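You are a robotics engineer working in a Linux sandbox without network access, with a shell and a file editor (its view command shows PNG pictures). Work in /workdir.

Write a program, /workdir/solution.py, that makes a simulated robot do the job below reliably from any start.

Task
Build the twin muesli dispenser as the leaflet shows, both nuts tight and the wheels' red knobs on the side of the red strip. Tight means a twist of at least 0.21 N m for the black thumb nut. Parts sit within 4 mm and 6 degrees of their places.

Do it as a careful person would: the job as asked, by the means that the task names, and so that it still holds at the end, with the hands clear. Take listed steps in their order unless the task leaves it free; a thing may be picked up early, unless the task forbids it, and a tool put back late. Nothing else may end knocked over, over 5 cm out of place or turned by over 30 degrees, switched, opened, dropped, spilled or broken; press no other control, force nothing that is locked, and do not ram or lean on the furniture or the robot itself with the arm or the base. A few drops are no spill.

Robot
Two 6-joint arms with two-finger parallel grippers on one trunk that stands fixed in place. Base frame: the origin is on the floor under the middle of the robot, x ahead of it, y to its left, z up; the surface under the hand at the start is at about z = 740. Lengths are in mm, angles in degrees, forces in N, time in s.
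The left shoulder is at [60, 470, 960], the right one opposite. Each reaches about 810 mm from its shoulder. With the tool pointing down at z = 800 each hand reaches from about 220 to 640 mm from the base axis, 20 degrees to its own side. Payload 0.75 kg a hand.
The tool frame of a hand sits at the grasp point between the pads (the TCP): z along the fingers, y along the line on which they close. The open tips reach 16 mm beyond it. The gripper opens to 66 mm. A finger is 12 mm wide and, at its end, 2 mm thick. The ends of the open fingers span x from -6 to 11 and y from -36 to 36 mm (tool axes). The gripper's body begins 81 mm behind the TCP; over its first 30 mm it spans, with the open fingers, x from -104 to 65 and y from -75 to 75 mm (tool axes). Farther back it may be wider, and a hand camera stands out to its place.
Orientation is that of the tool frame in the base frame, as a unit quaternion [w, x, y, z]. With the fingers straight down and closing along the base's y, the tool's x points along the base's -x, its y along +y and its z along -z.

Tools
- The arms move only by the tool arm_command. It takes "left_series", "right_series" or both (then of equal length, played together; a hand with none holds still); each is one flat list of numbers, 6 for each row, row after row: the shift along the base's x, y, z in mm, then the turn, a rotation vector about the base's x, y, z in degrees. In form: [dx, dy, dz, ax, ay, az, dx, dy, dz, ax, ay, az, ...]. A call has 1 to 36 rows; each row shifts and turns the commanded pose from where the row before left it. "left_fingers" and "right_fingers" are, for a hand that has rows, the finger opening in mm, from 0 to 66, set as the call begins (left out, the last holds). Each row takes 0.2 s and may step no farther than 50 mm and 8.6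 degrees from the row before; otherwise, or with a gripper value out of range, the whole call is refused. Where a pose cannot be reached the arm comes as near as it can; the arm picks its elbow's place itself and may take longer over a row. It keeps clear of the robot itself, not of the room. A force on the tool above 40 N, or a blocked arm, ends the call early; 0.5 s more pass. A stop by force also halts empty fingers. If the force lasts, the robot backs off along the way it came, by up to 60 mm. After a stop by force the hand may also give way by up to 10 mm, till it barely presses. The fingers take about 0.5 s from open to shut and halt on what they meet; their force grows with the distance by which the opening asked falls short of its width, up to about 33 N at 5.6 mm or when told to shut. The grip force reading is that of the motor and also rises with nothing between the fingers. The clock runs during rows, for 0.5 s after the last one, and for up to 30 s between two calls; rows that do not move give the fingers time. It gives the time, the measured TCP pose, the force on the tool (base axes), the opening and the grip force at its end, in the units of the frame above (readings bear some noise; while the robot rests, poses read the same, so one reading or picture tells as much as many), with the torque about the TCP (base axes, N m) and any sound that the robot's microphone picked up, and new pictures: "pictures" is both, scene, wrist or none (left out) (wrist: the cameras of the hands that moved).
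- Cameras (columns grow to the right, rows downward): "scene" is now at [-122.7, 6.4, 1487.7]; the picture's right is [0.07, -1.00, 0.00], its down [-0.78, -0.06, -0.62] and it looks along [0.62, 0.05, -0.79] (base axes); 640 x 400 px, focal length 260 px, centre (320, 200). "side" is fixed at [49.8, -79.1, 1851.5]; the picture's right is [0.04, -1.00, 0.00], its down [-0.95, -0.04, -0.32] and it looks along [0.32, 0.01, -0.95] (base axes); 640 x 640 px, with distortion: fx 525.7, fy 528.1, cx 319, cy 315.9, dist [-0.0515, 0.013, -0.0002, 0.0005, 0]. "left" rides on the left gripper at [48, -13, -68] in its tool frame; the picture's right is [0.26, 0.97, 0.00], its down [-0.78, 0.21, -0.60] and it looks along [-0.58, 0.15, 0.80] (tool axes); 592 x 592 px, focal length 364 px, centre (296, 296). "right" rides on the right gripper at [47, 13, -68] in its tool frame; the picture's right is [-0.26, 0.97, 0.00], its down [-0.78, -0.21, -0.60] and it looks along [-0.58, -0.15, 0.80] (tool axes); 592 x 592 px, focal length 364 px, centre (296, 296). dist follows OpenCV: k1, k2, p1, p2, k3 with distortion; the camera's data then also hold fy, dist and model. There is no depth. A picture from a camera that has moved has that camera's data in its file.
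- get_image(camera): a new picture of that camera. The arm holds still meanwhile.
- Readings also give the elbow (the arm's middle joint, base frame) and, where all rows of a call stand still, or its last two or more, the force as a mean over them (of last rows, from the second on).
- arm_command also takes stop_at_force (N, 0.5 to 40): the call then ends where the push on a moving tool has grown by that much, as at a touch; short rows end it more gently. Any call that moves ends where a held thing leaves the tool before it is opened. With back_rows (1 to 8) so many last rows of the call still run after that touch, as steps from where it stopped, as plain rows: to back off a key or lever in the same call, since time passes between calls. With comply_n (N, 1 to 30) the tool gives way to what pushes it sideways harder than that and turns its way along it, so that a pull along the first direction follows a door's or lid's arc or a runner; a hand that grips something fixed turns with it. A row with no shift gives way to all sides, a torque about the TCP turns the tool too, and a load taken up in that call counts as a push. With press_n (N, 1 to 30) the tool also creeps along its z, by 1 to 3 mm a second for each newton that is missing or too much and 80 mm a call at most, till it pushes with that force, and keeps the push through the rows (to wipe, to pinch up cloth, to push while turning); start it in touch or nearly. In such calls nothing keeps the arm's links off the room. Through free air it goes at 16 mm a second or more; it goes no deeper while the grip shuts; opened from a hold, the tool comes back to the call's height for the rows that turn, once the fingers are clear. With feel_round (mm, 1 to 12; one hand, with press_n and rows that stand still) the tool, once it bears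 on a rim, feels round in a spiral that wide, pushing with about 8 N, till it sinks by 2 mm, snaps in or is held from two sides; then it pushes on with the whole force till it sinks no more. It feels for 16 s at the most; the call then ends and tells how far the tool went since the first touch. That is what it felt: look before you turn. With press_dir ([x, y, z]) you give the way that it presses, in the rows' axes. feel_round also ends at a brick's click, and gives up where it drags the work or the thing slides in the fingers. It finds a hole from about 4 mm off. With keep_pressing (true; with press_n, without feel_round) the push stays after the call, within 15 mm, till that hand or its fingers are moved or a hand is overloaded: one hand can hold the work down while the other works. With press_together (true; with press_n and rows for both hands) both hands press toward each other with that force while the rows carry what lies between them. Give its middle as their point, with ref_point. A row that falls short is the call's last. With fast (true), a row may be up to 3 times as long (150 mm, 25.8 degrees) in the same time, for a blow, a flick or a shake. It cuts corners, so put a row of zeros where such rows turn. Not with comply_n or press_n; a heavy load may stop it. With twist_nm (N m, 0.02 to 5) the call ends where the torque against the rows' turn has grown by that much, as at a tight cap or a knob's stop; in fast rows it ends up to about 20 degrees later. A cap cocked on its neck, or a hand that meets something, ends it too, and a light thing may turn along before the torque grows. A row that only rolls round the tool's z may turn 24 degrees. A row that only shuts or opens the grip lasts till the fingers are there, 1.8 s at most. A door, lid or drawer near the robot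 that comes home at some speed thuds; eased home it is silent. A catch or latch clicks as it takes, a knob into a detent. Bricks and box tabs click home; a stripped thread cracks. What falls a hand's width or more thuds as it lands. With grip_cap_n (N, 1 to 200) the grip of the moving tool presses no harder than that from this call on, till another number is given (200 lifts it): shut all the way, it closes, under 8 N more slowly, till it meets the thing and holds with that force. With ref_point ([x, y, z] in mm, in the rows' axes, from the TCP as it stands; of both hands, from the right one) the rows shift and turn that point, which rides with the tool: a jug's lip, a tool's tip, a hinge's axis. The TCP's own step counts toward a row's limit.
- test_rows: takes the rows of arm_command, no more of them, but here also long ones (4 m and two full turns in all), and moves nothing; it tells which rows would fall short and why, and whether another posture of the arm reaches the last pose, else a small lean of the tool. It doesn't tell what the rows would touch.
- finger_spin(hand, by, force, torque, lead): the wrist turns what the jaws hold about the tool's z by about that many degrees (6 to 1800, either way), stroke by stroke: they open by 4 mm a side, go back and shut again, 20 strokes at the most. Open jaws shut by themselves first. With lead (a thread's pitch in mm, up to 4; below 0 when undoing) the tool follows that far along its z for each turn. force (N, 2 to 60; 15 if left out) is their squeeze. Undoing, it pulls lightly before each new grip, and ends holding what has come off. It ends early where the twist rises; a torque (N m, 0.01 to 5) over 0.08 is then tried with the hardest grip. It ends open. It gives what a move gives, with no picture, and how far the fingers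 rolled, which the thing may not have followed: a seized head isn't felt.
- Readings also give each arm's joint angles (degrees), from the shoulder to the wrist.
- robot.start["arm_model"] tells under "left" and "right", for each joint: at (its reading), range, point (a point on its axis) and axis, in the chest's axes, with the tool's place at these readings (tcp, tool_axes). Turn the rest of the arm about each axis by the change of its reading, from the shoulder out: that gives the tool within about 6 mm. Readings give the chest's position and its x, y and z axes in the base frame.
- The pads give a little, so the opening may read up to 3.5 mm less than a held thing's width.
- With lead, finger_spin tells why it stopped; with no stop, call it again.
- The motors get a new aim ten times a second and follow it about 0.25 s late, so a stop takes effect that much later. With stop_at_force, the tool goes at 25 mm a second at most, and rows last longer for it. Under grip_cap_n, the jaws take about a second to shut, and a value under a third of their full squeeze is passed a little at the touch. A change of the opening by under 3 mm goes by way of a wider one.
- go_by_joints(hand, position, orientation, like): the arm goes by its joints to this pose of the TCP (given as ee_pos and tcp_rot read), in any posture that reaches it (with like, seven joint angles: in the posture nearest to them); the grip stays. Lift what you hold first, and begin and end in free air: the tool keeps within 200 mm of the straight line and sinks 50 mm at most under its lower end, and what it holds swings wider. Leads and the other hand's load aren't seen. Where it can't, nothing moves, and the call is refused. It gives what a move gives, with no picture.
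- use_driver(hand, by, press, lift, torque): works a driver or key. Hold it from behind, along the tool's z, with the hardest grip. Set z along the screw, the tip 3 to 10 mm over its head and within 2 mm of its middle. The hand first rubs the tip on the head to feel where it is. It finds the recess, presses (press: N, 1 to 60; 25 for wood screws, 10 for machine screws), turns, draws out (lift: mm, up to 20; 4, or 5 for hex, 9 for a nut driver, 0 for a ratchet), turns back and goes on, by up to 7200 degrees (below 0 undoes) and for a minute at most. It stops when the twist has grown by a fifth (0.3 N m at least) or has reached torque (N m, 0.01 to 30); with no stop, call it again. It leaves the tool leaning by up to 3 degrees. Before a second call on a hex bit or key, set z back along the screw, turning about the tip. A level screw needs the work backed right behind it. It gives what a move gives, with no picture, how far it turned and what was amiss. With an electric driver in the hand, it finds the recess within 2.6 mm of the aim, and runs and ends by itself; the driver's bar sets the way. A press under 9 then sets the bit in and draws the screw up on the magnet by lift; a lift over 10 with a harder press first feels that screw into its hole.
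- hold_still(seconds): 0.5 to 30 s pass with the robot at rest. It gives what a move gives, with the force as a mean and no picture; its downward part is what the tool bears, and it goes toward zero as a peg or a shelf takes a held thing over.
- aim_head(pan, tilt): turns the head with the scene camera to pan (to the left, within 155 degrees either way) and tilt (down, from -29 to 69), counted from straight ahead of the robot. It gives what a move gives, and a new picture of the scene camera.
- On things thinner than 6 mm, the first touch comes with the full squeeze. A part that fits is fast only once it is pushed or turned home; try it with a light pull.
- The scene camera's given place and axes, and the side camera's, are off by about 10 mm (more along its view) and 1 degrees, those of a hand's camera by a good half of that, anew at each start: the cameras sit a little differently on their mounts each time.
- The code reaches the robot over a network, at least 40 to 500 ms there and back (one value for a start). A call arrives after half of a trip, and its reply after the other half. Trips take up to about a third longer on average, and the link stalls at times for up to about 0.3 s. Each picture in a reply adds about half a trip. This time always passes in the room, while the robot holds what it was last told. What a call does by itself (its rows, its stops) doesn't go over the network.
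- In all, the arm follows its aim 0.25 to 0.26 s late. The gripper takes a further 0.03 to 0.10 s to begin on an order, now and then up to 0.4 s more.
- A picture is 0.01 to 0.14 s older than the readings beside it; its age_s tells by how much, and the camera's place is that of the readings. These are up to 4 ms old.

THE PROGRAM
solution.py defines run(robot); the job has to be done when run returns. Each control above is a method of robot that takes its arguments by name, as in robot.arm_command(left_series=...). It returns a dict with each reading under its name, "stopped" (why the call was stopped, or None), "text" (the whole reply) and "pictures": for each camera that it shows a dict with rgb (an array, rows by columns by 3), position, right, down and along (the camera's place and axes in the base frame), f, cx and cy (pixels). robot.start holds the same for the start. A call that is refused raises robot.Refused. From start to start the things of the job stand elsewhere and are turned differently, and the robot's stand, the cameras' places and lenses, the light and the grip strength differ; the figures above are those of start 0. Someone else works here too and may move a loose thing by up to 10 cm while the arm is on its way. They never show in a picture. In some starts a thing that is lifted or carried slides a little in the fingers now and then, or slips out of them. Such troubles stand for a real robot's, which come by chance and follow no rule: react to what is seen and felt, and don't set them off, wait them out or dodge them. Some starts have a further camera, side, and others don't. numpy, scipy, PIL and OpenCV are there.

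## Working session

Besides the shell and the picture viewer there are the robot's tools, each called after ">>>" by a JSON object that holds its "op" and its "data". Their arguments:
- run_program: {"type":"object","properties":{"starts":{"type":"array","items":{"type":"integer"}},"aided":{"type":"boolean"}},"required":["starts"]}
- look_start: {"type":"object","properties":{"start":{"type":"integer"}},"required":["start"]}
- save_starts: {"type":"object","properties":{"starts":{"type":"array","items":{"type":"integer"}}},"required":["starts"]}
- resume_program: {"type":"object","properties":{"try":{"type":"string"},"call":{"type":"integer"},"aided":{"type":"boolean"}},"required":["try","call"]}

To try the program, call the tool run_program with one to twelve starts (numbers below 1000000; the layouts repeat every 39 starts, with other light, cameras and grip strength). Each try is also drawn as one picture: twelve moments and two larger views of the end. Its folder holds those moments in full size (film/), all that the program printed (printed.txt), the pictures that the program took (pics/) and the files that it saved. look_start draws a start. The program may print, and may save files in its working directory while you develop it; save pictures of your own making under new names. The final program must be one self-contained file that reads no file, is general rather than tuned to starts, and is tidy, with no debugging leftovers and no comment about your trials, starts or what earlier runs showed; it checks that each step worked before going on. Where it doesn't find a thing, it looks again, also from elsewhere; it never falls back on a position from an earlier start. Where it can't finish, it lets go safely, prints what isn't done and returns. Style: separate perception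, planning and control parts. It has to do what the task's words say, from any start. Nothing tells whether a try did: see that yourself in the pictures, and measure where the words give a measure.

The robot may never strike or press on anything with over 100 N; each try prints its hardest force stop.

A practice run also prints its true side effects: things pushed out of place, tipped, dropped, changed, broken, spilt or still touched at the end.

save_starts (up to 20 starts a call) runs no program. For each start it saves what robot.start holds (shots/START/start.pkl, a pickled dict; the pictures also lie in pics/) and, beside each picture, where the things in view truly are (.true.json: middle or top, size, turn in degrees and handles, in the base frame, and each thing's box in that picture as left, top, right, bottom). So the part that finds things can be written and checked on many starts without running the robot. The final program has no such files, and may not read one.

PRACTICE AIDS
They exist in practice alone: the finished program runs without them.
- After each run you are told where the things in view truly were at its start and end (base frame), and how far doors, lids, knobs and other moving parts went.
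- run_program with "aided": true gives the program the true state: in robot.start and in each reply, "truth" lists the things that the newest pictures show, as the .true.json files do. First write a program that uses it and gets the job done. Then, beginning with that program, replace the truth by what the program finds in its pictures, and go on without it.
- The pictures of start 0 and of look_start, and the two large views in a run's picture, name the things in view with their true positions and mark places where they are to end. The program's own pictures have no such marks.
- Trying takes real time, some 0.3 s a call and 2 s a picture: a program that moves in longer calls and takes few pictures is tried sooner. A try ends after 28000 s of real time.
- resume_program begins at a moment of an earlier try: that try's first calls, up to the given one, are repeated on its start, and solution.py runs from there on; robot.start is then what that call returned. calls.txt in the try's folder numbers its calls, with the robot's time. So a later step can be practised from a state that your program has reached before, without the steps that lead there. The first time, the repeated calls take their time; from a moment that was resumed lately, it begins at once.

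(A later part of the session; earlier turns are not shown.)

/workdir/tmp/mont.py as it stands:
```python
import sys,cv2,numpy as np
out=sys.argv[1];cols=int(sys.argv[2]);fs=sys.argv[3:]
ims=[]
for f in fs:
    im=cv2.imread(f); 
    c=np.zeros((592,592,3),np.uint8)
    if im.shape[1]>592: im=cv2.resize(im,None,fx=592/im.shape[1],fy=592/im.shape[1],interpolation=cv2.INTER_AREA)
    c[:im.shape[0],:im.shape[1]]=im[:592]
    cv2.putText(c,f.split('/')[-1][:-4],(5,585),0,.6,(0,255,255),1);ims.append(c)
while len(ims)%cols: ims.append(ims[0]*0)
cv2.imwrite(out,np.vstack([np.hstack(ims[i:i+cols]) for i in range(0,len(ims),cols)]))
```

>>> {"op": "run_program", "data": {"starts": [9,11,12,13,14,15,17,19,21,25,46,47], "aided": true}}

```text
start 9: the program ran to its end; ended at 1557 s after 402 calls; force stops 0; side effects: none; picture: runs/016_start9/film.png
truly, at the start (base frame, mm): dispenser base middle [482.0, 30.0, 801.0], turned -90.0 degrees; wooden yoke middle [307.0, 43.0, 745.0], turned -89.0 degrees; portion cup middle [583.0, 253.0, 761.0], turned 160.0 degrees; black pillar middle [586.0, 323.0, 780.0], turned -140.0 degrees; wheel chamber middle [467.0, 281.0, 777.0], turned -57.0 degrees; paddle wheel middle [290.0, 279.0, 758.0], turned -6.0 degrees; clear hopper middle [532.0, 424.0, 794.0], turned 48.0 degrees; hopper lid middle [351.0, 497.0, 756.0], turned 178.0 degrees; portion cup middle [546.0, -221.0, 761.0], turned 93.0 degrees; black pillar middle [352.0, -171.0, 780.0], turned -99.0 degrees; wheel chamber middle [443.0, -226.0, 777.0], turned 170.0 degrees; paddle wheel middle [337.0, -241.0, 758.0], turned -112.0 degrees; clear hopper middle [718.0, -297.0, 794.0], turned 146.0 degrees; hopper lid middle [372.0, -462.0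, 756.0], turned 136.0 degrees; black thumb nut middle [617.0, 7.0, 748.0], turned 5.0 degrees; black thumb nut middle [557.0, -395.0, 748.0], turned 144.0 degrees
truly, at the end (base frame, mm): dispenser base middle [482.0, 30.0, 801.0], turned -90.0 degrees; wooden yoke middle [483.0, 30.0, 839.0], turned -90.0 degrees; portion cup middle [484.0, 79.0, 775.0], turned 170.0 degrees; black pillar middle [484.0, 165.0, 794.0], turned -142.0 degrees; wheel chamber middle [482.0, 81.0, 869.0], turned -90.0 degrees; paddle wheel middle [473.0, 82.0, 872.0], turned -90.0 degrees; clear hopper middle [482.0, 81.0, 952.0], turned -1.0 degrees; hopper lid middle [483.0, 81.0, 1014.0], turned 39.0 degrees; portion cup middle [484.0, -20.0, 775.0], turned 73.0 degrees; black pillar middle [483.0, -105.0, 794.0], turned -117.0 degrees; wheel chamber middle [482.0, -20.0, 869.0], turned 90.0 degrees; paddle wheel middle [473.0, -19.0, 872.0], turned -90.0 degrees; clear hopper middle [482.0, -20.0, 952.0], turned 180.0 degrees; hopper lid middle [483.0, -20.0, 1014.0], turned 76.0 degrees; black thumb nut middle [483.0, 165.0, 852.0], turned 169.0 degrees; black thumb nut middle [483.0, -105.0, 852.0], turned 137.0 degrees
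[187] twists -0.02 0.22 0.26 0.36
[276] twists 0.28 0.34 0.37 0.35
[402] The dispenser is built.
calls 402 sim 1557 real 2883 cpu 329

start 11: the program ran to its end; ended at 1892 s after 480 calls; force stops 0; side effects: none; picture: runs/016_start11/film.png
truly, at the start (base frame, mm): dispenser base middle [563.0, 50.0, 801.0], turned 92.0 degrees; wooden yoke middle [326.0, 39.0, 745.0], turned -87.0 degrees; portion cup middle [585.0, 256.0, 761.0], turned 93.0 degrees; black pillar middle [462.0, 179.0, 780.0], turned -22.0 degrees; wheel chamber middle [445.0, 443.0, 777.0], turned 101.0 degrees; paddle wheel middle [389.0, 324.0, 758.0], turned 70.0 degrees; clear hopper middle [541.0, 510.0, 794.0], turned -6.0 degrees; hopper lid middle [320.0, 504.0, 756.0], turned 99.0 degrees; portion cup middle [540.0, -167.0, 761.0], turned -87.0 degrees; black pillar middle [344.0, -266.0, 780.0], turned -110.0 degrees; wheel chamber middle [441.0, -229.0, 777.0], turned 98.0 degrees; paddle wheel middle [344.0, -196.0, 758.0], turned 98.0 degrees; clear hopper middle [656.0, -324.0, 794.0], turned -157.0 degrees; hopper lid middle [708.0, -158.0, 756.0], turned -114.0 degrees; black thumb nut middle [474.0, 271.0, 748.0], turned -31.0 degrees; black thumb nut middle [529.0, -277.0, 748.0], turned -155.0 degrees
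truly, at the end (base frame, mm): dispenser base middle [549.0, 51.0, 801.0], turned 95.0 degrees; wooden yoke middle [549.0, 51.0, 839.0], turned -85.0 degrees; portion cup middle [546.0, 100.0, 775.0], turned 74.0 degrees; black pillar middle [538.0, 185.0, 794.0], turned -6.0 degrees; wheel chamber middle [545.0, 101.0, 869.0], turned 95.0 degrees; paddle wheel middle [557.0, 102.0, 872.0], turned 95.0 degrees; clear hopper middle [546.0, 101.0, 952.0], turned -85.0 degrees; hopper lid middle [546.0, 100.0, 1014.0], turned 153.0 degrees; portion cup middle [554.0, 2.0, 775.0], turned -62.0 degrees; black pillar middle [559.0, -83.0, 794.0], turned -25.0 degrees; wheel chamber middle [553.0, 2.0, 869.0], turned 95.0 degrees; paddle wheel middle [563.0, 3.0, 872.0], turned 95.0 degrees; clear hopper middle [553.0, 1.0, 952.0], turned -85.0 degrees; hopper lid middle [554.0, 1.0, 1014.0], turned -98.0 degrees; black thumb nut middle [538.0, 185.0, 852.0], turned -34.0 degrees; black thumb nut middle [559.0, -84.0, 852.0], turned 128.0 degrees
[241] Setback: the nut is no longer where it was.
[274] twists 0.21 0.19 0.23 0.27
[350] twists 0.29 0.33 0.34 0.34
[480] The dispenser is built.
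calls 480 sim 1892 real 3700 cpu 483

start 12: the program ran to its end; ended at 972 s after 263 calls; force stops 0; side effects: none; picture: runs/016_start12/film.png
truly, at the start (base frame, mm): dispenser base middle [479.0, 47.0, 801.0], turned -90.0 degrees; wooden yoke middle [595.0, 85.0, 745.0], turned -91.0 degrees; portion cup middle [459.0, 279.0, 761.0], turned 24.0 degrees; black pillar middle [650.0, 314.0, 780.0], turned -73.0 degrees; wheel chamber middle [336.0, 67.0, 777.0], turned 174.0 degrees; paddle wheel middle [342.0, 306.0, 758.0], turned -129.0 degrees; clear hopper middle [561.0, 380.0, 794.0], turned 176.0 degrees; hopper lid middle [462.0, 503.0, 756.0], turned -98.0 degrees; portion cup middle [311.0, -322.0, 761.0], turned -28.0 degrees; black pillar middle [490.0, -237.0, 780.0], turned 66.0 degrees; wheel chamber middle [599.0, -236.0, 777.0], turned 129.0 degrees; paddle wheel middle [302.0, -452.0, 758.0], turned 19.0 degrees; clear hopper middle [564.0, -471.0, 794.0], turned 147.0 degrees; hopper lid middle [445.0, -421.0, 756.0], turned -85.0 degrees; black thumb nut middle [715.0, 435.0, 748.0], turned 97.0 degrees; black thumb nut middle [438.0, -214.0, 748.0], turned 158.0 degrees
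truly, at the end (base frame, mm): dispenser base middle [468.0, 46.0, 801.0], turned -93.0 degrees; wooden yoke middle [469.0, 46.0, 839.0], turned -93.0 degrees; portion cup middle [471.0, 94.0, 775.0], turned 0.0 degrees; black pillar middle [476.0, 180.0, 794.0], turned -98.0 degrees; wheel chamber middle [336.0, 67.0, 777.0], turned 174.0 degrees; paddle wheel middle [342.0, 306.0, 758.0], turned -129.0 degrees; clear hopper middle [561.0, 380.0, 794.0], turned 176.0 degrees; hopper lid middle [462.0, 503.0, 756.0], turned -98.0 degrees; portion cup middle [467.0, -4.0, 775.0], turned 88.0 degrees; black pillar middle [461.0, -89.0, 794.0], turned 71.0 degrees; wheel chamber middle [599.0, -236.0, 777.0], turned 129.0 degrees; paddle wheel middle [302.0, -452.0, 758.0], turned 19.0 degrees; clear hopper middle [564.0, -471.0, 794.0], turned 147.0 degrees; hopper lid middle [445.0, -421.0, 756.0], turned -85.0 degrees; black thumb nut middle [476.0, 180.0, 852.0], turned 65.0 degrees; black thumb nut middle [461.0, -89.0, 852.0], turned 141.0 degrees
[171] twists 0.30 0.31 0.32 0.39
[262] Setback: the right arm cannot reach its aim.
[263] Setback: there is no free way for the right arm.
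[263] Not done: the nut at +135 mm along the base, the chamber at ...
calls 263 sim 972 real 1917 cpu 236

start 13: the program ran to its end; ended at 1499 s after 412 calls; force stops 0; side effects: none; picture: runs/016_start13/film.png
truly, at the start (base frame, mm): dispenser base middle [462.0, -53.0, 801.0], turned 93.0 degrees; wooden yoke middle [345.0, -75.0, 745.0], turned -92.0 degrees; portion cup middle [368.0, 173.0, 761.0], turned -86.0 degrees; black pillar middle [289.0, 187.0, 780.0], turned 9.0 degrees; wheel chamber middle [450.0, 291.0, 777.0], turned 54.0 degrees; paddle wheel middle [461.0, 186.0, 758.0], turned 145.0 degrees; clear hopper middle [531.0, 408.0, 794.0], turned -175.0 degrees; hopper lid middle [353.0, 271.0, 756.0], turned -1.0 degrees; portion cup middle [577.0, -341.0, 761.0], turned 60.0 degrees; black pillar middle [419.0, -345.0, 780.0], turned 23.0 degrees; wheel chamber middle [316.0, -384.0, 777.0], turned 45.0 degrees; paddle wheel middle [603.0, -61.0, 758.0], turned 149.0 degrees; clear hopper middle [636.0, -486.0, 794.0], turned -100.0 degrees; hopper lid middle [435.0, -540.0, 756.0], turned 30.0 degrees; black thumb nut middle [612.0, 39.0, 748.0], turned 26.0 degrees; black thumb nut middle [432.0, -283.0, 748.0], turned 22.0 degrees
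truly, at the end (base frame, mm): dispenser base middle [462.0, -53.0, 801.0], turned 93.0 degrees; wooden yoke middle [461.0, -53.0, 839.0], turned -87.0 degrees; portion cup middle [459.0, -4.0, 775.0], turned -152.0 degrees; black pillar middle [454.0, 81.0, 794.0], turned -18.0 degrees; wheel chamber middle [458.0, -3.0, 869.0], turned -87.0 degrees; paddle wheel middle [466.0, -2.0, 872.0], turned 93.0 degrees; clear hopper middle [458.0, -2.0, 952.0], turned -177.0 degrees; hopper lid middle [458.0, -3.0, 1014.0], turned -117.0 degrees; portion cup middle [465.0, -103.0, 775.0], turned 104.0 degrees; black pillar middle [469.0, -189.0, 794.0], turned 48.0 degrees; wheel chamber middle [464.0, -104.0, 869.0], turned 93.0 degrees; paddle wheel middle [474.0, -102.0, 872.0], turned 93.0 degrees; clear hopper middle [464.0, -103.0, 952.0], turned -87.0 degrees; hopper lid middle [464.0, -102.0, 1014.0], turned 133.0 degrees; black thumb nut middle [453.0, 81.0, 852.0], turned 42.0 degrees; black thumb nut middle [469.0, -188.0, 852.0], turned 8.0 degrees
[173] twists 0.27 0.32 0.36 0.34
[273] twists 0.31 0.35 0.33 0.35
[412] The dispenser is built.
calls 412 sim 1499 real 2926 cpu 353

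start 14: the program ran to its end; ended at 1343 s after 249 calls; force stops 0; side effects: none; picture: runs/016_start14/film.png
truly, at the start (base frame, mm): dispenser base middle [523.0, -15.0, 801.0], turned 88.0 degrees; wooden yoke middle [388.0, -115.0, 745.0], turned -97.0 degrees; portion cup middle [406.0, 170.0, 761.0], turned -153.0 degrees; black pillar middle [336.0, 270.0, 780.0], turned 106.0 degrees; wheel chamber middle [528.0, 268.0, 777.0], turned -150.0 degrees; paddle wheel middle [639.0, 181.0, 758.0], turned -10.0 degrees; clear hopper middle [694.0, 468.0, 794.0], turned -174.0 degrees; hopper lid middle [570.0, 369.0, 756.0], turned -97.0 degrees; portion cup middle [389.0, -456.0, 761.0], turned 18.0 degrees; black pillar middle [542.0, -509.0, 780.0], turned 19.0 degrees; wheel chamber middle [640.0, -191.0, 777.0], turned -160.0 degrees; paddle wheel middle [356.0, -345.0, 758.0], turned -4.0 degrees; clear hopper middle [596.0, -394.0, 794.0], turned 151.0 degrees; hopper lid middle [467.0, -356.0, 756.0], turned 101.0 degrees; black thumb nut middle [404.0, 244.0, 748.0], turned 17.0 degrees; black thumb nut middle [637.0, -74.0, 748.0], turned 92.0 degrees
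truly, at the end (base frame, mm): dispenser base middle [523.0, -15.0, 801.0], turned 88.0 degrees; wooden yoke middle [520.0, 9.0, 833.0], turned -92.0 degrees; portion cup middle [525.0, 34.0, 775.0], turned 145.0 degrees; black pillar middle [527.0, 120.0, 794.0], turned 83.0 degrees; wheel chamber middle [528.0, 268.0, 777.0], turned -150.0 degrees; paddle wheel middle [639.0, 181.0, 758.0], turned -10.0 degrees; clear hopper middle [694.0, 468.0, 794.0], turned -174.0 degrees; hopper lid middle [570.0, 369.0, 756.0], turned -97.0 degrees; portion cup middle [521.0, -65.0, 775.0], turned 145.0 degrees; black pillar middle [518.0, -150.0, 794.0], turned 65.0 degrees; wheel chamber middle [640.0, -191.0, 777.0], turned -160.0 degrees; paddle wheel middle [356.0, -345.0, 758.0], turned -4.0 degrees; clear hopper middle [596.0, -394.0, 794.0], turned 151.0 degrees; hopper lid middle [467.0, -356.0, 756.0], turned 101.0 degrees; black thumb nut middle [404.0, 244.0, 748.0], turned 17.0 degrees; black thumb nut middle [452.0, -247.0, 748.0], turned -1.0 degrees
[93] Setback: the yoke is not where it was put.
[116] Setback: no loose yoke is in sight.
[248] Setback: there is no way to take the yoke to its place.
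[249] Not done: the yoke at +0 mm along the base, the nut at -135 ...
calls 249 sim 1343 real 2234 cpu 516

start 15: the program ran to its end; ended at 1687 s after 445 calls; force stops 0; side effects: none; picture: runs/016_start15/film.png
truly, at the start (base frame, mm): dispenser base middle [481.0, 36.0, 801.0], turned -89.0 degrees; wooden yoke middle [326.0, -13.0, 745.0], turned -98.0 degrees; portion cup middle [358.0, 210.0, 761.0], turned -172.0 degrees; black pillar middle [576.0, 328.0, 780.0], turned -177.0 degrees; wheel chamber middle [613.0, 60.0, 777.0], turned -26.0 degrees; paddle wheel middle [356.0, 326.0, 758.0], turned -87.0 degrees; clear hopper middle [604.0, 485.0, 794.0], turned -120.0 degrees; hopper lid middle [451.0, 458.0, 756.0], turned -128.0 degrees; portion cup middle [360.0, -294.0, 761.0], turned 103.0 degrees; black pillar middle [466.0, -284.0, 780.0], turned -39.0 degrees; wheel chamber middle [621.0, -209.0, 777.0], turned -5.0 degrees; paddle wheel middle [541.0, -266.0, 758.0], turned -172.0 degrees; clear hopper middle [573.0, -488.0, 794.0], turned 83.0 degrees; hopper lid middle [459.0, -482.0, 756.0], turned 168.0 degrees; black thumb nut middle [304.0, 406.0, 748.0], turned 147.0 degrees; black thumb nut middle [610.0, -72.0, 748.0], turned -36.0 degrees
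truly, at the end (base frame, mm): dispenser base middle [477.0, 35.0, 801.0], turned -90.0 degrees; wooden yoke middle [478.0, 35.0, 839.0], turned -90.0 degrees; portion cup middle [478.0, 84.0, 775.0], turned -141.0 degrees; black pillar middle [477.0, 170.0, 794.0], turned 163.0 degrees; wheel chamber middle [478.0, 84.0, 869.0], turned 90.0 degrees; paddle wheel middle [468.0, 84.0, 872.0], turned -90.0 degrees; clear hopper middle [478.0, 84.0, 952.0], turned 180.0 degrees; hopper lid middle [479.0, 83.0, 1014.0], turned -108.0 degrees; portion cup middle [478.0, -14.0, 775.0], turned 63.0 degrees; black pillar middle [478.0, -100.0, 794.0], turned -28.0 degrees; wheel chamber middle [479.0, -15.0, 869.0], turned -90.0 degrees; paddle wheel middle [468.0, -15.0, 872.0], turned -90.0 degrees; clear hopper middle [479.0, -15.0, 952.0], turned 90.0 degrees; hopper lid middle [479.0, -14.0, 1014.0], turned 118.0 degrees; black thumb nut middle [477.0, 170.0, 852.0], turned 57.0 degrees; black thumb nut middle [478.0, -100.0, 852.0], turned 150.0 degrees
[32] Setback: the chamber is not seen in the hand.
[215] twists 0.23 0.23 0.28 0.37
[311] twists 0.30 0.31 0.36 0.38
[445] The dispenser is built.
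calls 445 sim 1687 real 3132 cpu 414

start 17: the program ran to its end; ended at 715 s after 153 calls; force stops 0; side effects: none; picture: runs/016_start17/film.png
truly, at the start (base frame, mm): dispenser base middle [475.0, 30.0, 801.0], turned -93.0 degrees; wooden yoke middle [358.0, 113.0, 745.0], turned -91.0 degrees; portion cup middle [495.0, 571.0, 761.0], turned 16.0 degrees; black pillar middle [505.0, 437.0, 780.0], turned -27.0 degrees; wheel chamber middle [379.0, 389.0, 777.0], turned -22.0 degrees; paddle wheel middle [608.0, 199.0, 758.0], turned 10.0 degrees; clear hopper middle [634.0, 495.0, 794.0], turned 71.0 degrees; hopper lid middle [375.0, 492.0, 756.0], turned -97.0 degrees; portion cup middle [343.0, -157.0, 761.0], turned -145.0 degrees; black pillar middle [506.0, -338.0, 780.0], turned 135.0 degrees; wheel chamber middle [419.0, -278.0, 777.0], turned 148.0 degrees; paddle wheel middle [644.0, -169.0, 758.0], turned 137.0 degrees; clear hopper middle [643.0, -434.0, 794.0], turned -25.0 degrees; hopper lid middle [346.0, -414.0, 756.0], turned -161.0 degrees; black thumb nut middle [580.0, -22.0, 748.0], turned 3.0 degrees; black thumb nut middle [422.0, -171.0, 748.0], turned -51.0 degrees
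truly, at the end (base frame, mm): dispenser base middle [475.0, 30.0, 801.0], turned -93.0 degrees; wooden yoke middle [475.0, 31.0, 839.0], turned -93.0 degrees; portion cup middle [479.0, 79.0, 775.0], turned -47.0 degrees; black pillar middle [483.0, 165.0, 794.0], turned -58.0 degrees; wheel chamber middle [379.0, 389.0, 777.0], turned -22.0 degrees; paddle wheel middle [474.0, 298.0, 758.0], turned 60.0 degrees; clear hopper middle [634.0, 495.0, 794.0], turned 71.0 degrees; hopper lid middle [375.0, 492.0, 756.0], turned -97.0 degrees; portion cup middle [473.0, -19.0, 776.0], turned -88.0 degrees; black pillar middle [467.0, -105.0, 794.0], turned 160.0 degrees; wheel chamber middle [419.0, -278.0, 777.0], turned 148.0 degrees; paddle wheel middle [498.0, -425.0, 758.0], turned 180.0 degrees; clear hopper middle [643.0, -434.0, 794.0], turned -25.0 degrees; hopper lid middle [346.0, -414.0, 756.0], turned -161.0 degrees; black thumb nut middle [553.0, -87.0, 748.0], turned 3.0 degrees; black thumb nut middle [423.0, -176.0, 748.0], turned -52.0 degrees
[13] Setback: there is no way to take the nut to its place.
[29] Setback: the wheel does not sit right.
[124] Setback: there is no way to take the nut to its place.
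[153] Not done: the nut at -135 mm along the base, the nut at +135...
calls 153 sim 715 real 1421 cpu 272

start 19: the program ran to its end; ended at 1498 s after 430 calls; force stops 0; side effects: none; picture: runs/016_start19/film.png
truly, at the start (base frame, mm): dispenser base middle [469.0, -33.0, 801.0], turned -89.0 degrees; wooden yoke middle [356.0, -47.0, 745.0], turned -93.0 degrees; portion cup middle [591.0, 123.0, 761.0], turned 34.0 degrees; black pillar middle [580.0, 3.0, 780.0], turned -161.0 degrees; wheel chamber middle [679.0, 253.0, 777.0], turned 76.0 degrees; paddle wheel middle [334.0, 254.0, 758.0], turned 68.0 degrees; clear hopper middle [523.0, 228.0, 794.0], turned -9.0 degrees; hopper lid middle [596.0, 404.0, 756.0], turned -1.0 degrees; portion cup middle [386.0, -318.0, 761.0], turned -46.0 degrees; black pillar middle [470.0, -281.0, 780.0], turned 155.0 degrees; wheel chamber middle [611.0, -448.0, 777.0], turned -76.0 degrees; paddle wheel middle [318.0, -404.0, 758.0], turned -84.0 degrees; clear hopper middle [612.0, -325.0, 794.0], turned 103.0 degrees; hopper lid middle [459.0, -489.0, 756.0], turned 89.0 degrees; black thumb nut middle [331.0, 392.0, 748.0], turned 51.0 degrees; black thumb nut middle [588.0, -76.0, 748.0], turned -109.0 degrees
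truly, at the end (base frame, mm): dispenser base middle [467.0, -33.0, 801.0], turned -88.0 degrees; wooden yoke middle [467.0, -34.0, 839.0], turned -88.0 degrees; portion cup middle [468.0, 17.0, 775.0], turned 7.0 degrees; black pillar middle [463.0, 102.0, 794.0], turned 167.0 degrees; wheel chamber middle [466.0, 16.0, 869.0], turned 92.0 degrees; paddle wheel middle [458.0, 15.0, 872.0], turned -88.0 degrees; clear hopper middle [467.0, 15.0, 952.0], turned 2.0 degrees; hopper lid middle [468.0, 15.0, 1014.0], turned 12.0 degrees; portion cup middle [470.0, -82.0, 775.0], turned 47.0 degrees; black pillar middle [472.0, -168.0, 794.0], turned 168.0 degrees; wheel chamber middle [470.0, -83.0, 869.0], turned -88.0 degrees; paddle wheel middle [459.0, -83.0, 872.0], turned -88.0 degrees; clear hopper middle [470.0, -82.0, 952.0], turned 92.0 degrees; hopper lid middle [471.0, -82.0, 1014.0], turned 71.0 degrees; black thumb nut middle [463.0, 102.0, 852.0], turned -116.0 degrees; black thumb nut middle [473.0, -168.0, 852.0], turned 116.0 degrees
[186] twists 0.26 0.31 0.35 0.36
[282] twists 0.28 0.33 0.36 0.40
[288] Setback: the chamber is no longer where it was.
[430] The dispenser is built.
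calls 430 sim 1498 real 2883 cpu 372

start 21: the program ran to its end; ended at 1587 s after 418 calls; force stops 1, the hardest at 51 N; side effects: none; picture: runs/016_start21/film.png
truly, at the start (base frame, mm): dispenser base middle [376.0, 105.0, 801.0], turned -97.0 degrees; wooden yoke middle [221.0, 98.0, 745.0], turned -93.0 degrees; portion cup middle [374.0, 350.0, 761.0], turned -100.0 degrees; black pillar middle [602.0, 489.0, 780.0], turned -164.0 degrees; wheel chamber middle [536.0, 150.0, 777.0], turned 72.0 degrees; paddle wheel middle [219.0, 318.0, 758.0], turned -59.0 degrees; clear hopper middle [511.0, 355.0, 794.0], turned -139.0 degrees; hopper lid middle [402.0, 532.0, 756.0], turned 148.0 degrees; portion cup middle [290.0, -341.0, 761.0], turned 81.0 degrees; black pillar middle [499.0, -24.0, 780.0], turned -121.0 degrees; wheel chamber middle [448.0, -120.0, 777.0], turned -31.0 degrees; paddle wheel middle [335.0, -249.0, 758.0], turned -73.0 degrees; clear hopper middle [531.0, -246.0, 794.0], turned -74.0 degrees; hopper lid middle [313.0, -454.0, 756.0], turned -108.0 degrees; black thumb nut middle [265.0, 422.0, 748.0], turned 71.0 degrees; black thumb nut middle [274.0, -155.0, 748.0], turned 21.0 degrees
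truly, at the end (base frame, mm): dispenser base middle [373.0, 105.0, 801.0], turned -97.0 degrees; wooden yoke middle [374.0, 105.0, 839.0], turned 83.0 degrees; portion cup middle [380.0, 154.0, 775.0], turned -127.0 degrees; black pillar middle [389.0, 239.0, 794.0], turned 163.0 degrees; wheel chamber middle [381.0, 154.0, 869.0], turned 83.0 degrees; paddle wheel middle [371.0, 155.0, 872.0], turned -97.0 degrees; clear hopper middle [381.0, 153.0, 952.0], turned 173.0 degrees; hopper lid middle [382.0, 154.0, 1014.0], turned 41.0 degrees; portion cup middle [369.0, 57.0, 775.0], turned 14.0 degrees; black pillar middle [358.0, -28.0, 794.0], turned -114.0 degrees; wheel chamber middle [369.0, 56.0, 869.0], turned 83.0 degrees; paddle wheel middle [359.0, 58.0, 872.0], turned -97.0 degrees; clear hopper middle [368.0, 56.0, 952.0], turned -7.0 degrees; hopper lid middle [368.0, 56.0, 1014.0], turned -169.0 degrees; black thumb nut middle [389.0, 239.0, 852.0], turned 55.0 degrees; black thumb nut middle [358.0, -29.0, 852.0], turned -17.0 degrees
[24] Setback: the wheel is not where it was.
[79] Setback: the right arm was stopped (stopped in row 19 (right hand): the force on the tool passed its limit at 
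[216] twists 0.32 0.34 0.34 0.38
[305] twists 0.27 0.34 0.32 0.38
[418] The dispenser is built.
calls 418 sim 1586 real 2931 cpu 346

start 25: the program ran to its end; ended at 1932 s after 494 calls; force stops 0; side effects: none; picture: runs/016_start25/film.png
truly, at the start (base frame, mm): dispenser base middle [477.0, 114.0, 801.0], turned -94.0 degrees; wooden yoke middle [311.0, 141.0, 745.0], turned -97.0 degrees; portion cup middle [492.0, 343.0, 761.0], turned -64.0 degrees; black pillar middle [577.0, 105.0, 780.0], turned -73.0 degrees; wheel chamber middle [342.0, 511.0, 777.0], turned -112.0 degrees; paddle wheel middle [348.0, 369.0, 758.0], turned -96.0 degrees; clear hopper middle [651.0, 484.0, 794.0], turned -90.0 degrees; hopper lid middle [514.0, 509.0, 756.0], turned 138.0 degrees; portion cup middle [315.0, -145.0, 761.0], turned -110.0 degrees; black pillar middle [615.0, 55.0, 780.0], turned 30.0 degrees; wheel chamber middle [598.0, -60.0, 777.0], turned 84.0 degrees; paddle wheel middle [654.0, -157.0, 758.0], turned 108.0 degrees; clear hopper middle [531.0, -404.0, 794.0], turned -156.0 degrees; hopper lid middle [347.0, -360.0, 756.0], turned 42.0 degrees; black thumb nut middle [606.0, 241.0, 748.0], turned -102.0 degrees; black thumb nut middle [545.0, -172.0, 748.0], turned 21.0 degrees
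truly, at the end (base frame, mm): dispenser base middle [476.0, 114.0, 801.0], turned -93.0 degrees; wooden yoke middle [477.0, 114.0, 839.0], turned -93.0 degrees; portion cup middle [479.0, 164.0, 775.0], turned -97.0 degrees; black pillar middle [485.0, 248.0, 794.0], turned -45.0 degrees; wheel chamber middle [480.0, 163.0, 869.0], turned -94.0 degrees; paddle wheel middle [470.0, 163.0, 872.0], turned -94.0 degrees; clear hopper middle [481.0, 163.0, 952.0], turned -94.0 degrees; hopper lid middle [481.0, 163.0, 1014.0], turned 95.0 degrees; portion cup middle [474.0, 63.0, 775.0], turned -58.0 degrees; black pillar middle [469.0, -21.0, 794.0], turned 27.0 degrees; wheel chamber middle [474.0, 64.0, 869.0], turned 86.0 degrees; paddle wheel middle [464.0, 66.0, 872.0], turned -94.0 degrees; clear hopper middle [474.0, 65.0, 952.0], turned -4.0 degrees; hopper lid middle [475.0, 65.0, 1014.0], turned 177.0 degrees; black thumb nut middle [484.0, 248.0, 852.0], turned -103.0 degrees; black thumb nut middle [469.0, -21.0, 852.0], turned -64.0 degrees
[192] twists 0.30 0.25 0.39 0.35
[318] twists 0.27 0.36 0.30 0.34
[325] Setback: the left arm was stopped (stopped in row 8 (left hand): the held thing left the tool; the commanded p
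[340] ['heard: thud']
[340] Setback: the left arm was stopped (stopped in row 15 (left hand): the held thing left the tool; the commanded 
[417] Setback: the left arm was stopped (stopped in row 12 (left hand): the held thing left the tool; the commanded 
[494] The dispenser is built.
calls 494 sim 1932 real 3759 cpu 701

start 46: the program ran to its end; ended at 1298 s after 375 calls; force stops 0; side effects: none; picture: runs/016_start46/film.png
truly, at the start (base frame, mm): dispenser base middle [466.0, -33.0, 801.0], turned -84.0 degrees; wooden yoke middle [320.0, -135.0, 745.0], turned 86.0 degrees; portion cup middle [328.0, 99.0, 761.0], turned -149.0 degrees; black pillar middle [435.0, 329.0, 780.0], turned 91.0 degrees; wheel chamber middle [517.0, 437.0, 777.0], turned -62.0 degrees; paddle wheel middle [354.0, 240.0, 758.0], turned -98.0 degrees; clear hopper middle [654.0, 252.0, 794.0], turned -3.0 degrees; hopper lid middle [498.0, 206.0, 756.0], turned -179.0 degrees; portion cup middle [300.0, -426.0, 761.0], turned 175.0 degrees; black pillar middle [446.0, -254.0, 780.0], turned -90.0 degrees; wheel chamber middle [526.0, -260.0, 777.0], turned -125.0 degrees; paddle wheel middle [447.0, -349.0, 758.0], turned -90.0 degrees; clear hopper middle [608.0, -552.0, 794.0], turned 47.0 degrees; hopper lid middle [441.0, -526.0, 756.0], turned -64.0 degrees; black thumb nut middle [486.0, 319.0, 748.0], turned -68.0 degrees; black thumb nut middle [627.0, -132.0, 748.0], turned -65.0 degrees
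truly, at the end (base frame, mm): dispenser base middle [466.0, -33.0, 801.0], turned -84.0 degrees; wooden yoke middle [466.0, -34.0, 839.0], turned 96.0 degrees; portion cup middle [462.0, 15.0, 775.0], turned -143.0 degrees; black pillar middle [452.0, 101.0, 794.0], turned 68.0 degrees; wheel chamber middle [461.0, 16.0, 869.0], turned -84.0 degrees; paddle wheel middle [451.0, 15.0, 872.0], turned -84.0 degrees; clear hopper middle [462.0, 15.0, 952.0], turned 6.0 degrees; hopper lid middle [463.0, 15.0, 1014.0], turned -123.0 degrees; portion cup middle [472.0, -84.0, 775.0], turned -28.0 degrees; black pillar middle [481.0, -167.0, 794.0], turned -78.0 degrees; wheel chamber middle [471.0, -83.0, 869.0], turned -84.0 degrees; paddle wheel middle [462.0, -83.0, 872.0], turned -84.0 degrees; clear hopper middle [472.0, -82.0, 952.0], turned 96.0 degrees; hopper lid middle [472.0, -82.0, 1014.0], turned 42.0 degrees; black thumb nut middle [453.0, 101.0, 852.0], turned -168.0 degrees; black thumb nut middle [480.0, -168.0, 852.0], turned -97.0 degrees
[169] twists 0.29 0.33 0.36 0.35
[261] twists 0.27 0.34 0.35 0.34
[375] The dispenser is built.
calls 375 sim 1298 real 2475 cpu 280

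start 47: the program ran to its end; ended at 1407 s after 432 calls; force stops 0; side effects: none; picture: runs/016_start47/film.png
truly, at the start (base frame, mm): dispenser base middle [486.0, -59.0, 801.0], turned -91.0 degrees; wooden yoke middle [327.0, -26.0, 745.0], turned -93.0 degrees; portion cup middle [464.0, 200.0, 761.0], turned 68.0 degrees; black pillar middle [471.0, 276.0, 780.0], turned -95.0 degrees; wheel chamber middle [618.0, 168.0, 777.0], turned -97.0 degrees; paddle wheel middle [328.0, 238.0, 758.0], turned -95.0 degrees; clear hopper middle [486.0, 393.0, 794.0], turned -32.0 degrees; hopper lid middle [354.0, 375.0, 756.0], turned -52.0 degrees; portion cup middle [367.0, -238.0, 761.0], turned 97.0 degrees; black pillar middle [541.0, -374.0, 780.0], turned -99.0 degrees; wheel chamber middle [461.0, -300.0, 777.0], turned -72.0 degrees; paddle wheel middle [419.0, -409.0, 758.0], turned -100.0 degrees; clear hopper middle [632.0, -393.0, 794.0], turned -75.0 degrees; hopper lid middle [401.0, -553.0, 756.0], turned 141.0 degrees; black thumb nut middle [674.0, 250.0, 748.0], turned -36.0 degrees; black thumb nut middle [599.0, -201.0, 748.0], turned 12.0 degrees
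truly, at the end (base frame, mm): dispenser base middle [481.0, -61.0, 801.0], turned -93.0 degrees; wooden yoke middle [481.0, -61.0, 839.0], turned -93.0 degrees; portion cup middle [485.0, -11.0, 775.0], turned -14.0 degrees; black pillar middle [488.0, 74.0, 794.0], turned -108.0 degrees; wheel chamber middle [484.0, -12.0, 869.0], turned -93.0 degrees; paddle wheel middle [475.0, -12.0, 872.0], turned -93.0 degrees; clear hopper middle [483.0, -13.0, 952.0], turned -3.0 degrees; hopper lid middle [483.0, -13.0, 1014.0], turned 15.0 degrees; portion cup middle [481.0, -110.0, 775.0], turned 164.0 degrees; black pillar middle [475.0, -196.0, 794.0], turned -73.0 degrees; wheel chamber middle [479.0, -111.0, 869.0], turned -92.0 degrees; paddle wheel middle [470.0, -110.0, 872.0], turned -92.0 degrees; clear hopper middle [479.0, -111.0, 952.0], turned -2.0 degrees; hopper lid middle [480.0, -111.0, 1014.0], turned 128.0 degrees; black thumb nut middle [488.0, 74.0, 852.0], turned -65.0 degrees; black thumb nut middle [476.0, -196.0, 852.0], turned 45.0 degrees
[195] twists 0.19 0.06 -0.06 0.43
[312] twists 0.20 0.30 0.34 0.35
[432] The dispenser is built.
calls 432 sim 1407 real 2757 cpu 317
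```

```bash
cd /workdir/runs; echo "== 12"; grep -n "TIGHTEN" 016_start12/log.txt | cut -c1-160; tail -32 016_start12/log.txt | cut -c1-210
```

```text
== 12
105:[94 394s] TIGHTEN left tilt 0 angle 288 q [ -34.1   35.3   68.2    0.2   78.4 -143.7]
201:[188 710s] TIGHTEN right tilt 0 angle 288 q [  42.9   47.6   46.1   -0.3   84.5 -149.8]
[242 945s]   SCREW 10 -> roll 9.8 twist 0.05 op 27.0 
[243 946s]   SCREW 10 -> roll 9.4 twist 0.05 op 26.9 
[244 947s]   SCREW 10 -> roll 9.4 twist 0.01 op 27.0 
[245 949s]   SCREW 10 -> roll 9.7 twist 0.05 op 27.0 
[246 950s]   SCREW 10 -> roll 9.2 twist 0.05 op 27.0 
[247 951s]   SCREW 10 -> roll 9.2 twist 0.03 op 27.0 
[248 952s]   SCREW 10 -> roll 9.3 twist 0.03 op 27.0 
[249 954s]   SCREW 10 -> roll 9.5 twist 0.03 op 27.0 
[250 955s]   SCREW 10 -> roll 9.7 twist 0.00 op 27.0 
[251 956s]   SCREW 10 -> roll 9.5 twist -0.03 op 27.0 
[252 958s]   SCREW 10 -> roll 9.4 twist -0.01 op 26.9 
[253 959s]   SCREW 10 -> roll 9.5 twist 0.04 op 27.1 
[254 960s]   SCREW 10 -> roll 9.4 twist 0.09 op 26.6 
[255 961s]   SCREW 10 -> roll 9.0 twist 0.05 op 26.5 
[256 963s]   SCREW 10 -> roll 8.8 twist 0.09 op 26.5 
[257 964s]   SCREW 10 -> roll 7.2 twist 0.25 op 26.7 
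[258 965s]   SCREW 4 -> roll 2.0 twist 0.30 op 26.7 
[259 966s]   SCREW 4 -> roll 1.9 twist 0.28 op 26.7 
[260 967s]   SCREW 4 -> roll 1.4 twist 0.36 op 26.7 
[261 968s]   SCREW 4 -> roll 1.4 twist 0.37 op 26.6 
[262 970s] PRINT Setback: the right arm cannot reach its aim.
[262 970s] STATE clear_hands
[263 972s] TEXT arm_command right hand out of reach, approached as far as the arm can: row 6 (row 6: the arm is stretched; short by 3.0 mm and 0.0 degrees) | stopped: None
[263 972s] PRINT Setback: there is no free way for the right arm.
[263 972s] STATE clear_hands
[263 972s] STATE clear_hands
[263 972s] STATE clear_hands
[263 972s] STATE clear_hands
[263 972s] STATE clear_hands
[263 972s] STATE clear_hands
[263 972s] STATE clear_hands
[263 972s] PRINT Not done: the nut at +135 mm along the base, the chamber at ...
```

```bash
cd /workdir/runs; echo "== 14"; awk '/PICK yoke/{f=1} f' 016_start14/log.txt | head -42 | cut -c1-230
```

```text
== 14
[80 348s] PICK yoke right [ 388.3 -105.6  745. ] lean 0 tilt 30 drop 0.0 q [ 36.1  26.3 110.9  49.4  30.  -82.9]
[81 354s]  look r bas 0.75/181/1 yok 0.57/228/3 hop 0.95/59/1 cha 0.77/190/2 cup 0.69/115/2 pil 0.93/83/1 nut 0.79/46/0  togo[  1.6  15.8 -24.3   0.3  -0.2   0.2] F[-3. -3. -0.] op 66.0  1.2s
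[82 358s]  look r bas 0.73/160/1 yok 0.56/206/2 hop 0.83/67/1 cha 0.73/169/2 cup 0.78/57/5 pil 0.94/74/0 nut 0.82/47/0  togo[-0.3 -0.   0.8 -0.   0.2 -0. ] F[ 2.  1. -2.] op 66.0  2.0s
[84 364s]  look r *yok 0.54/202/0 bas 0.74/153/0 hop 0.94/78/0 cha 0.77/195/2 cup 0.75/73/1 pil 0.92/82/1  inhand[-0.3 -0.1 -0.3 -0.1 -0.2 -0. ] F[ 3.  2. -3.] op 57.5  1.8s
[85 372s]  look r *yok 0.52/202/0 hop 0.90/162/1  off[-1.4 -0.2 48.8  0.2 -0.5 -0.2] inhand[-0.4 -0.1 -0.2 -0.1 -0.3 -0. ] F[ 2.  2. -1.] op 57.5  2.1s
[86 377s]  look r *yok 0.52/202/0 hop 0.86/206/1  off[-2.8 -0.6 33.4 -0.2  0.4  0.4] inhand[-0.4 -0.1 -0.2 -0.  -0.3 -0.1] F[ 1.  1. -2.] op 57.5  2.4s
[87 381s]  look r *yok 0.52/202/0 hop 0.86/190/3  off[-0.1 -0.3 31.5 -0.1 -0.2 -0.2] inhand[-0.4 -0.1 -0.2 -0.  -0.3 -0.1] F[ 8.  6. -0.] op 57.5  2.3s
[88 386s]  look r hop 0.75/232/2 whe 0.77/25/1  off[-2.4 -1.7 17.1 -0.4  0.7 -0.1] inhand[-0.4 -0.1 -0.2 -0.  -0.3 -0.1] F[-5. -3. -3.] op 57.5  2.0s
[88 386s]   PRESS yoke to 21.2  -> h 17.1 [18.1 16.1]
[89 390s]  look r hop 0.78/224/0 whe 0.92/15/0  off[-0.4 -0.5 16.5 -0.2  0.   0.1] inhand[-0.4 -0.1 -0.2 -0.  -0.3 -0.1] F[ 7.  5. -0.] op 57.5  2.1s
[90 395s]  look r cha 0.53/41/5 hop 0.67/234/4 whe 0.72/50/0  off[-1.7 -0.9 -1.7 -0.6  0.5  0.2] inhand[-0.4 -0.1 -0.2 -0.  -0.2 -0.1] F[ 8.  6. -2.] op 57.5  2.2s
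[90 395s]   PRESS yoke to 3.0  -> h -1.7 [-0.3 -3.2]
[92 402s]  look r MISS:yok1 hop 0.91/226/1 MISS:cha1 whe 0.84/100/0 nut 0.85/31/2  F[6. 5. 1.] op 66.1 unsure ['chamber'] 2.5s
[93 409s]  look r bas 0.61/266/1 MISS:yok2 hop 0.91/235/0 cha 0.87/168/0 MISS:cup1 lid 0.87/43/0 whe 0.84/75/0  F[ 0.  1. -1.] op 66.1 unsure ['chamber'] 2.1s
[93 409s] PRINT Setback: the yoke is not where it was put.
[93 409s] STATE clear_hands
[95 417s] GLIMPSE ['yoke [610.  13. 745.] 0', 'chamber [535. 265. 777.] 0']
[95 417s]   TRUE [('wooden yoke', [520.0, 9.0, 833.0], -92.0, 18), ('wheel chamber', [528.0, 268.0, 777.0], -150.0, 0), ('wheel chamber', [640.0, -191.0, 777.0], -160.0, 0)]
[96 423s]  look l bas 0.59/535/1 hop 0.98/266/0 cha 0.78/186/0 cup 0.53/159/2 whe 0.61/127/0 MISS:cup2 pil 0.64/89/1  togo[ 192.4  -90.  -211.7    2.2  -24.9  129.4] F[-3.  4. -2.] op 66.2 unsure ['yoke', 'chamber'] 4.9s
[98 437s]  look r bas 0.51/553/1 hop 0.93/255/0 cha 0.85/172/0 MISS:cup3 MISS:cup1 pil 0.83/79/2 whe 0.52/75/0  togo[ 188.4  131.9 -240.1   27.2  -12.5   10.6] F[-3. -0. -1.] op 66.1 unsure ['yoke', 'chamber'] 7.1s
[99 448s]  look r MISS:cup4 hop 0.92/229/0 cha 0.83/161/0 MISS:cup2 whe 0.81/73/0 MISS:pil1  togo[ 100.5  131.2 -215.5    9.5   -4.5   10.8] F[-2. -2. -2.] op 66.1 unsure ['yoke', 'chamber'] 2.6s
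[101 460s]  look l MISS:cup5 pil 0.60/73/0 cha 0.95/44/0  togo[ 117.   -72.8 -208.6    3.2  -11.   110.5] F[ 6. -6.  1.] op 66.2 unsure ['yoke', 'chamber'] 7.5s
[102 474s]  look l whe 0.80/165/1 MISS:cup6 cup 0.54/133/1 nut 0.81/42/3 nut 0.80/32/5 cha 0.92/170/9  togo[   0.9  -84.4 -173.8   70.2   -5.5  -25.2] F[-6.  2. -3.] op 66.2 unsure ['yoke'] 6.8s
[103 484s]  look l hop 0.79/415/3 lid 0.84/174/1 cha 0.83/107/1  togo[ -23.5 -417.5 -173.7   41.     4.   -47.1] F[-2.  0. -1.] op 66.2 unsure ['yoke'] 0.8s
[105 495s]  look r hop 0.78/465/1 lid 0.94/58/1  togo[  75.8  451.  -238.9   22.1  -21.9   49.6] F[ 1.  0. -2.] op 66.1 unsure ['yoke'] 0.3s
[106 498s]  look r hop 0.77/453/1 cha 0.85/240/0 lid 0.94/176/1 whe 0.82/98/0  togo[ 171.8  406.2 -251.7   29.2  -28.8   49. ] F[4. 1. 1.] op 66.1 unsure ['yoke'] 0.5s
[107 502s]  look r hop 0.83/403/1 cha 0.78/205/1 lid 0.86/155/1 whe 0.81/152/0 pil 0.83/85/0 MISS:cup7 nut 0.89/56/0  togo[ 322.9  386.6 -249.7   29.4  -29.3   48.8] F[3. 2. 0.] op 66.1 unsure ['yoke'] 1.3s
[108 506s]  look r bas 0.57/341/1 hop 0.95/194/1 cha 0.72/161/1 MISS:cup8 whe 0.63/71/4 lid 0.78/19/0 pil 0.69/62/0 nut 0.88/67/4 nut 0.89/41/0  togo[ 371.6  200.6 -239.6   27.4  -12.3   10.3] F[-2. -1. -2.] op 66.1 unsure ['yoke'
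[109 513s]  look r bas 0.57/428/1 cha 0.87/193/2 MISS:cup9 pil 0.78/68/2 whe 0.80/81/2 MISS:cup1  togo[ 125.7  179.8 -240.7   24.9  -17.2   30. ] F[3. 2. 1.] op 66.1 unsure ['yoke'] 1.3s
[111 523s]  look l bas 0.55/369/0 cha 0.89/266/1 whe 0.72/135/0 pil 0.53/87/0 lid 0.92/50/0  togo[ 140.3 -167.3 -210.3    6.3  -22.6  109.7] F[ 0. -1. -0.] op 66.2 unsure ['yoke'] 2.5s
[112 529s]  look l bas 0.75/302/1 lid 0.86/131/0 cup 0.58/85/0 cha 0.71/91/0 nut 0.90/84/1 pil 0.74/72/0 nut 0.88/52/0 whe 0.79/47/0 cha 0.78/31/0  togo[ 325.9 -118.1 -170.9    4.8  -49.4  124.5] F[ 3. -5.  0.] op 66.2 unsure ['yo
[113 535s]  look l hop 0.86/282/0 cha 0.88/242/0 lid 0.79/139/0 whe 0.71/120/0 nut 0.89/32/0 bas 0.90/25/0  togo[ 304.5 -356.8 -229.2   19.2  -40.    86.7] F[ 1. -0. -1.] op 66.2 unsure ['yoke'] 0.8s
[114 539s]  look l hop 0.81/340/0 lid 0.82/156/0 cha 0.93/93/0 nut 0.83/81/1 whe 0.65/47/0  togo[ 193.1 -392.1 -224.6   14.3  -30.2   88.8] F[2. 0. 0.] op 66.2 unsure ['yoke'] 0.6s
[116 547s]  look r bas 0.61/278/1 MISS:yok3 cha 0.89/275/0 hop 0.93/213/1 cha 0.63/164/0 MISS:cup10 lid 0.84/48/0 whe 0.82/71/0  F[ 0. -0.  0.] op 66.1  1.0s
[116 547s] PREPARE None 3s
[116 547s] STATE install the yoke at +0 mm along the base
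[116 547s] PRINT Setback: no loose yoke is in sight.
[116 547s] STATE clear_hands
[118 556s] GLIMPSE ['yoke [610.  12. 745.] 0']
[118 556s]   TRUE [('wooden yoke', [520.0, 9.0, 833.0], -92.0, 18)]
[119 562s]  look l bas 0.60/535/2 hop 0.99/266/0 cha 0.78/185/0 cup 0.52/158/2 whe 0.63/124/0 MISS:cup11 pil 0.62/91/1 cha 0.96/18/0  togo[ 194.2  -90.4 -211.6    2.4  -25.   129.4] F[ 1. -1. -0.] op 66.2 unsure ['yoke'] 4.5s
[121 576s]  look r bas 0.51/554/1 hop 0.93/255/0 cha 0.64/210/0 cha 0.84/177/0 MISS:cup12 MISS:cup1 lid 0.78/21/0 pil 0.83/79/1 whe 0.51/68/0  togo[ 189.8  131.5 -241.1   27.2  -12.3   10.5] F[-3. -2. -3.] op 66.1 unsure ['yoke'] 
```

```bash
cd /workdir; awk '/PICK yoke/{exit} 1' runs/016_start14/log.txt | tail -4 | cut -c1-230; python tmp/mont.py tmp/m.png 3 runs/016_start14/o0{80,82,85,87,88,92}.jpg
```

```text
[77 333s] PLACED pillar  [ 0.1 -0.3 -0.1  0.1  0.2  0.1]
[77 333s] STATE install the yoke at +0 mm along the base
[79 344s]  look r bas 0.77/212/2 yok 0.55/246/9 hop 1.04/108/0 cha 0.74/175/3 cup 0.77/127/10 pil 0.91/81/1 nut 0.77/42/0  F[-0. -0. -1.] op 66.0  1.6s
[80 348s]  look r bas 0.78/202/1 yok 0.57/229/1 hop 1.05/110/0 cha 0.73/180/2 cup 0.74/123/4 pil 0.92/86/1 nut 0.77/42/0  F[ 0.  0. -1.] op 66.0  2.8s
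```

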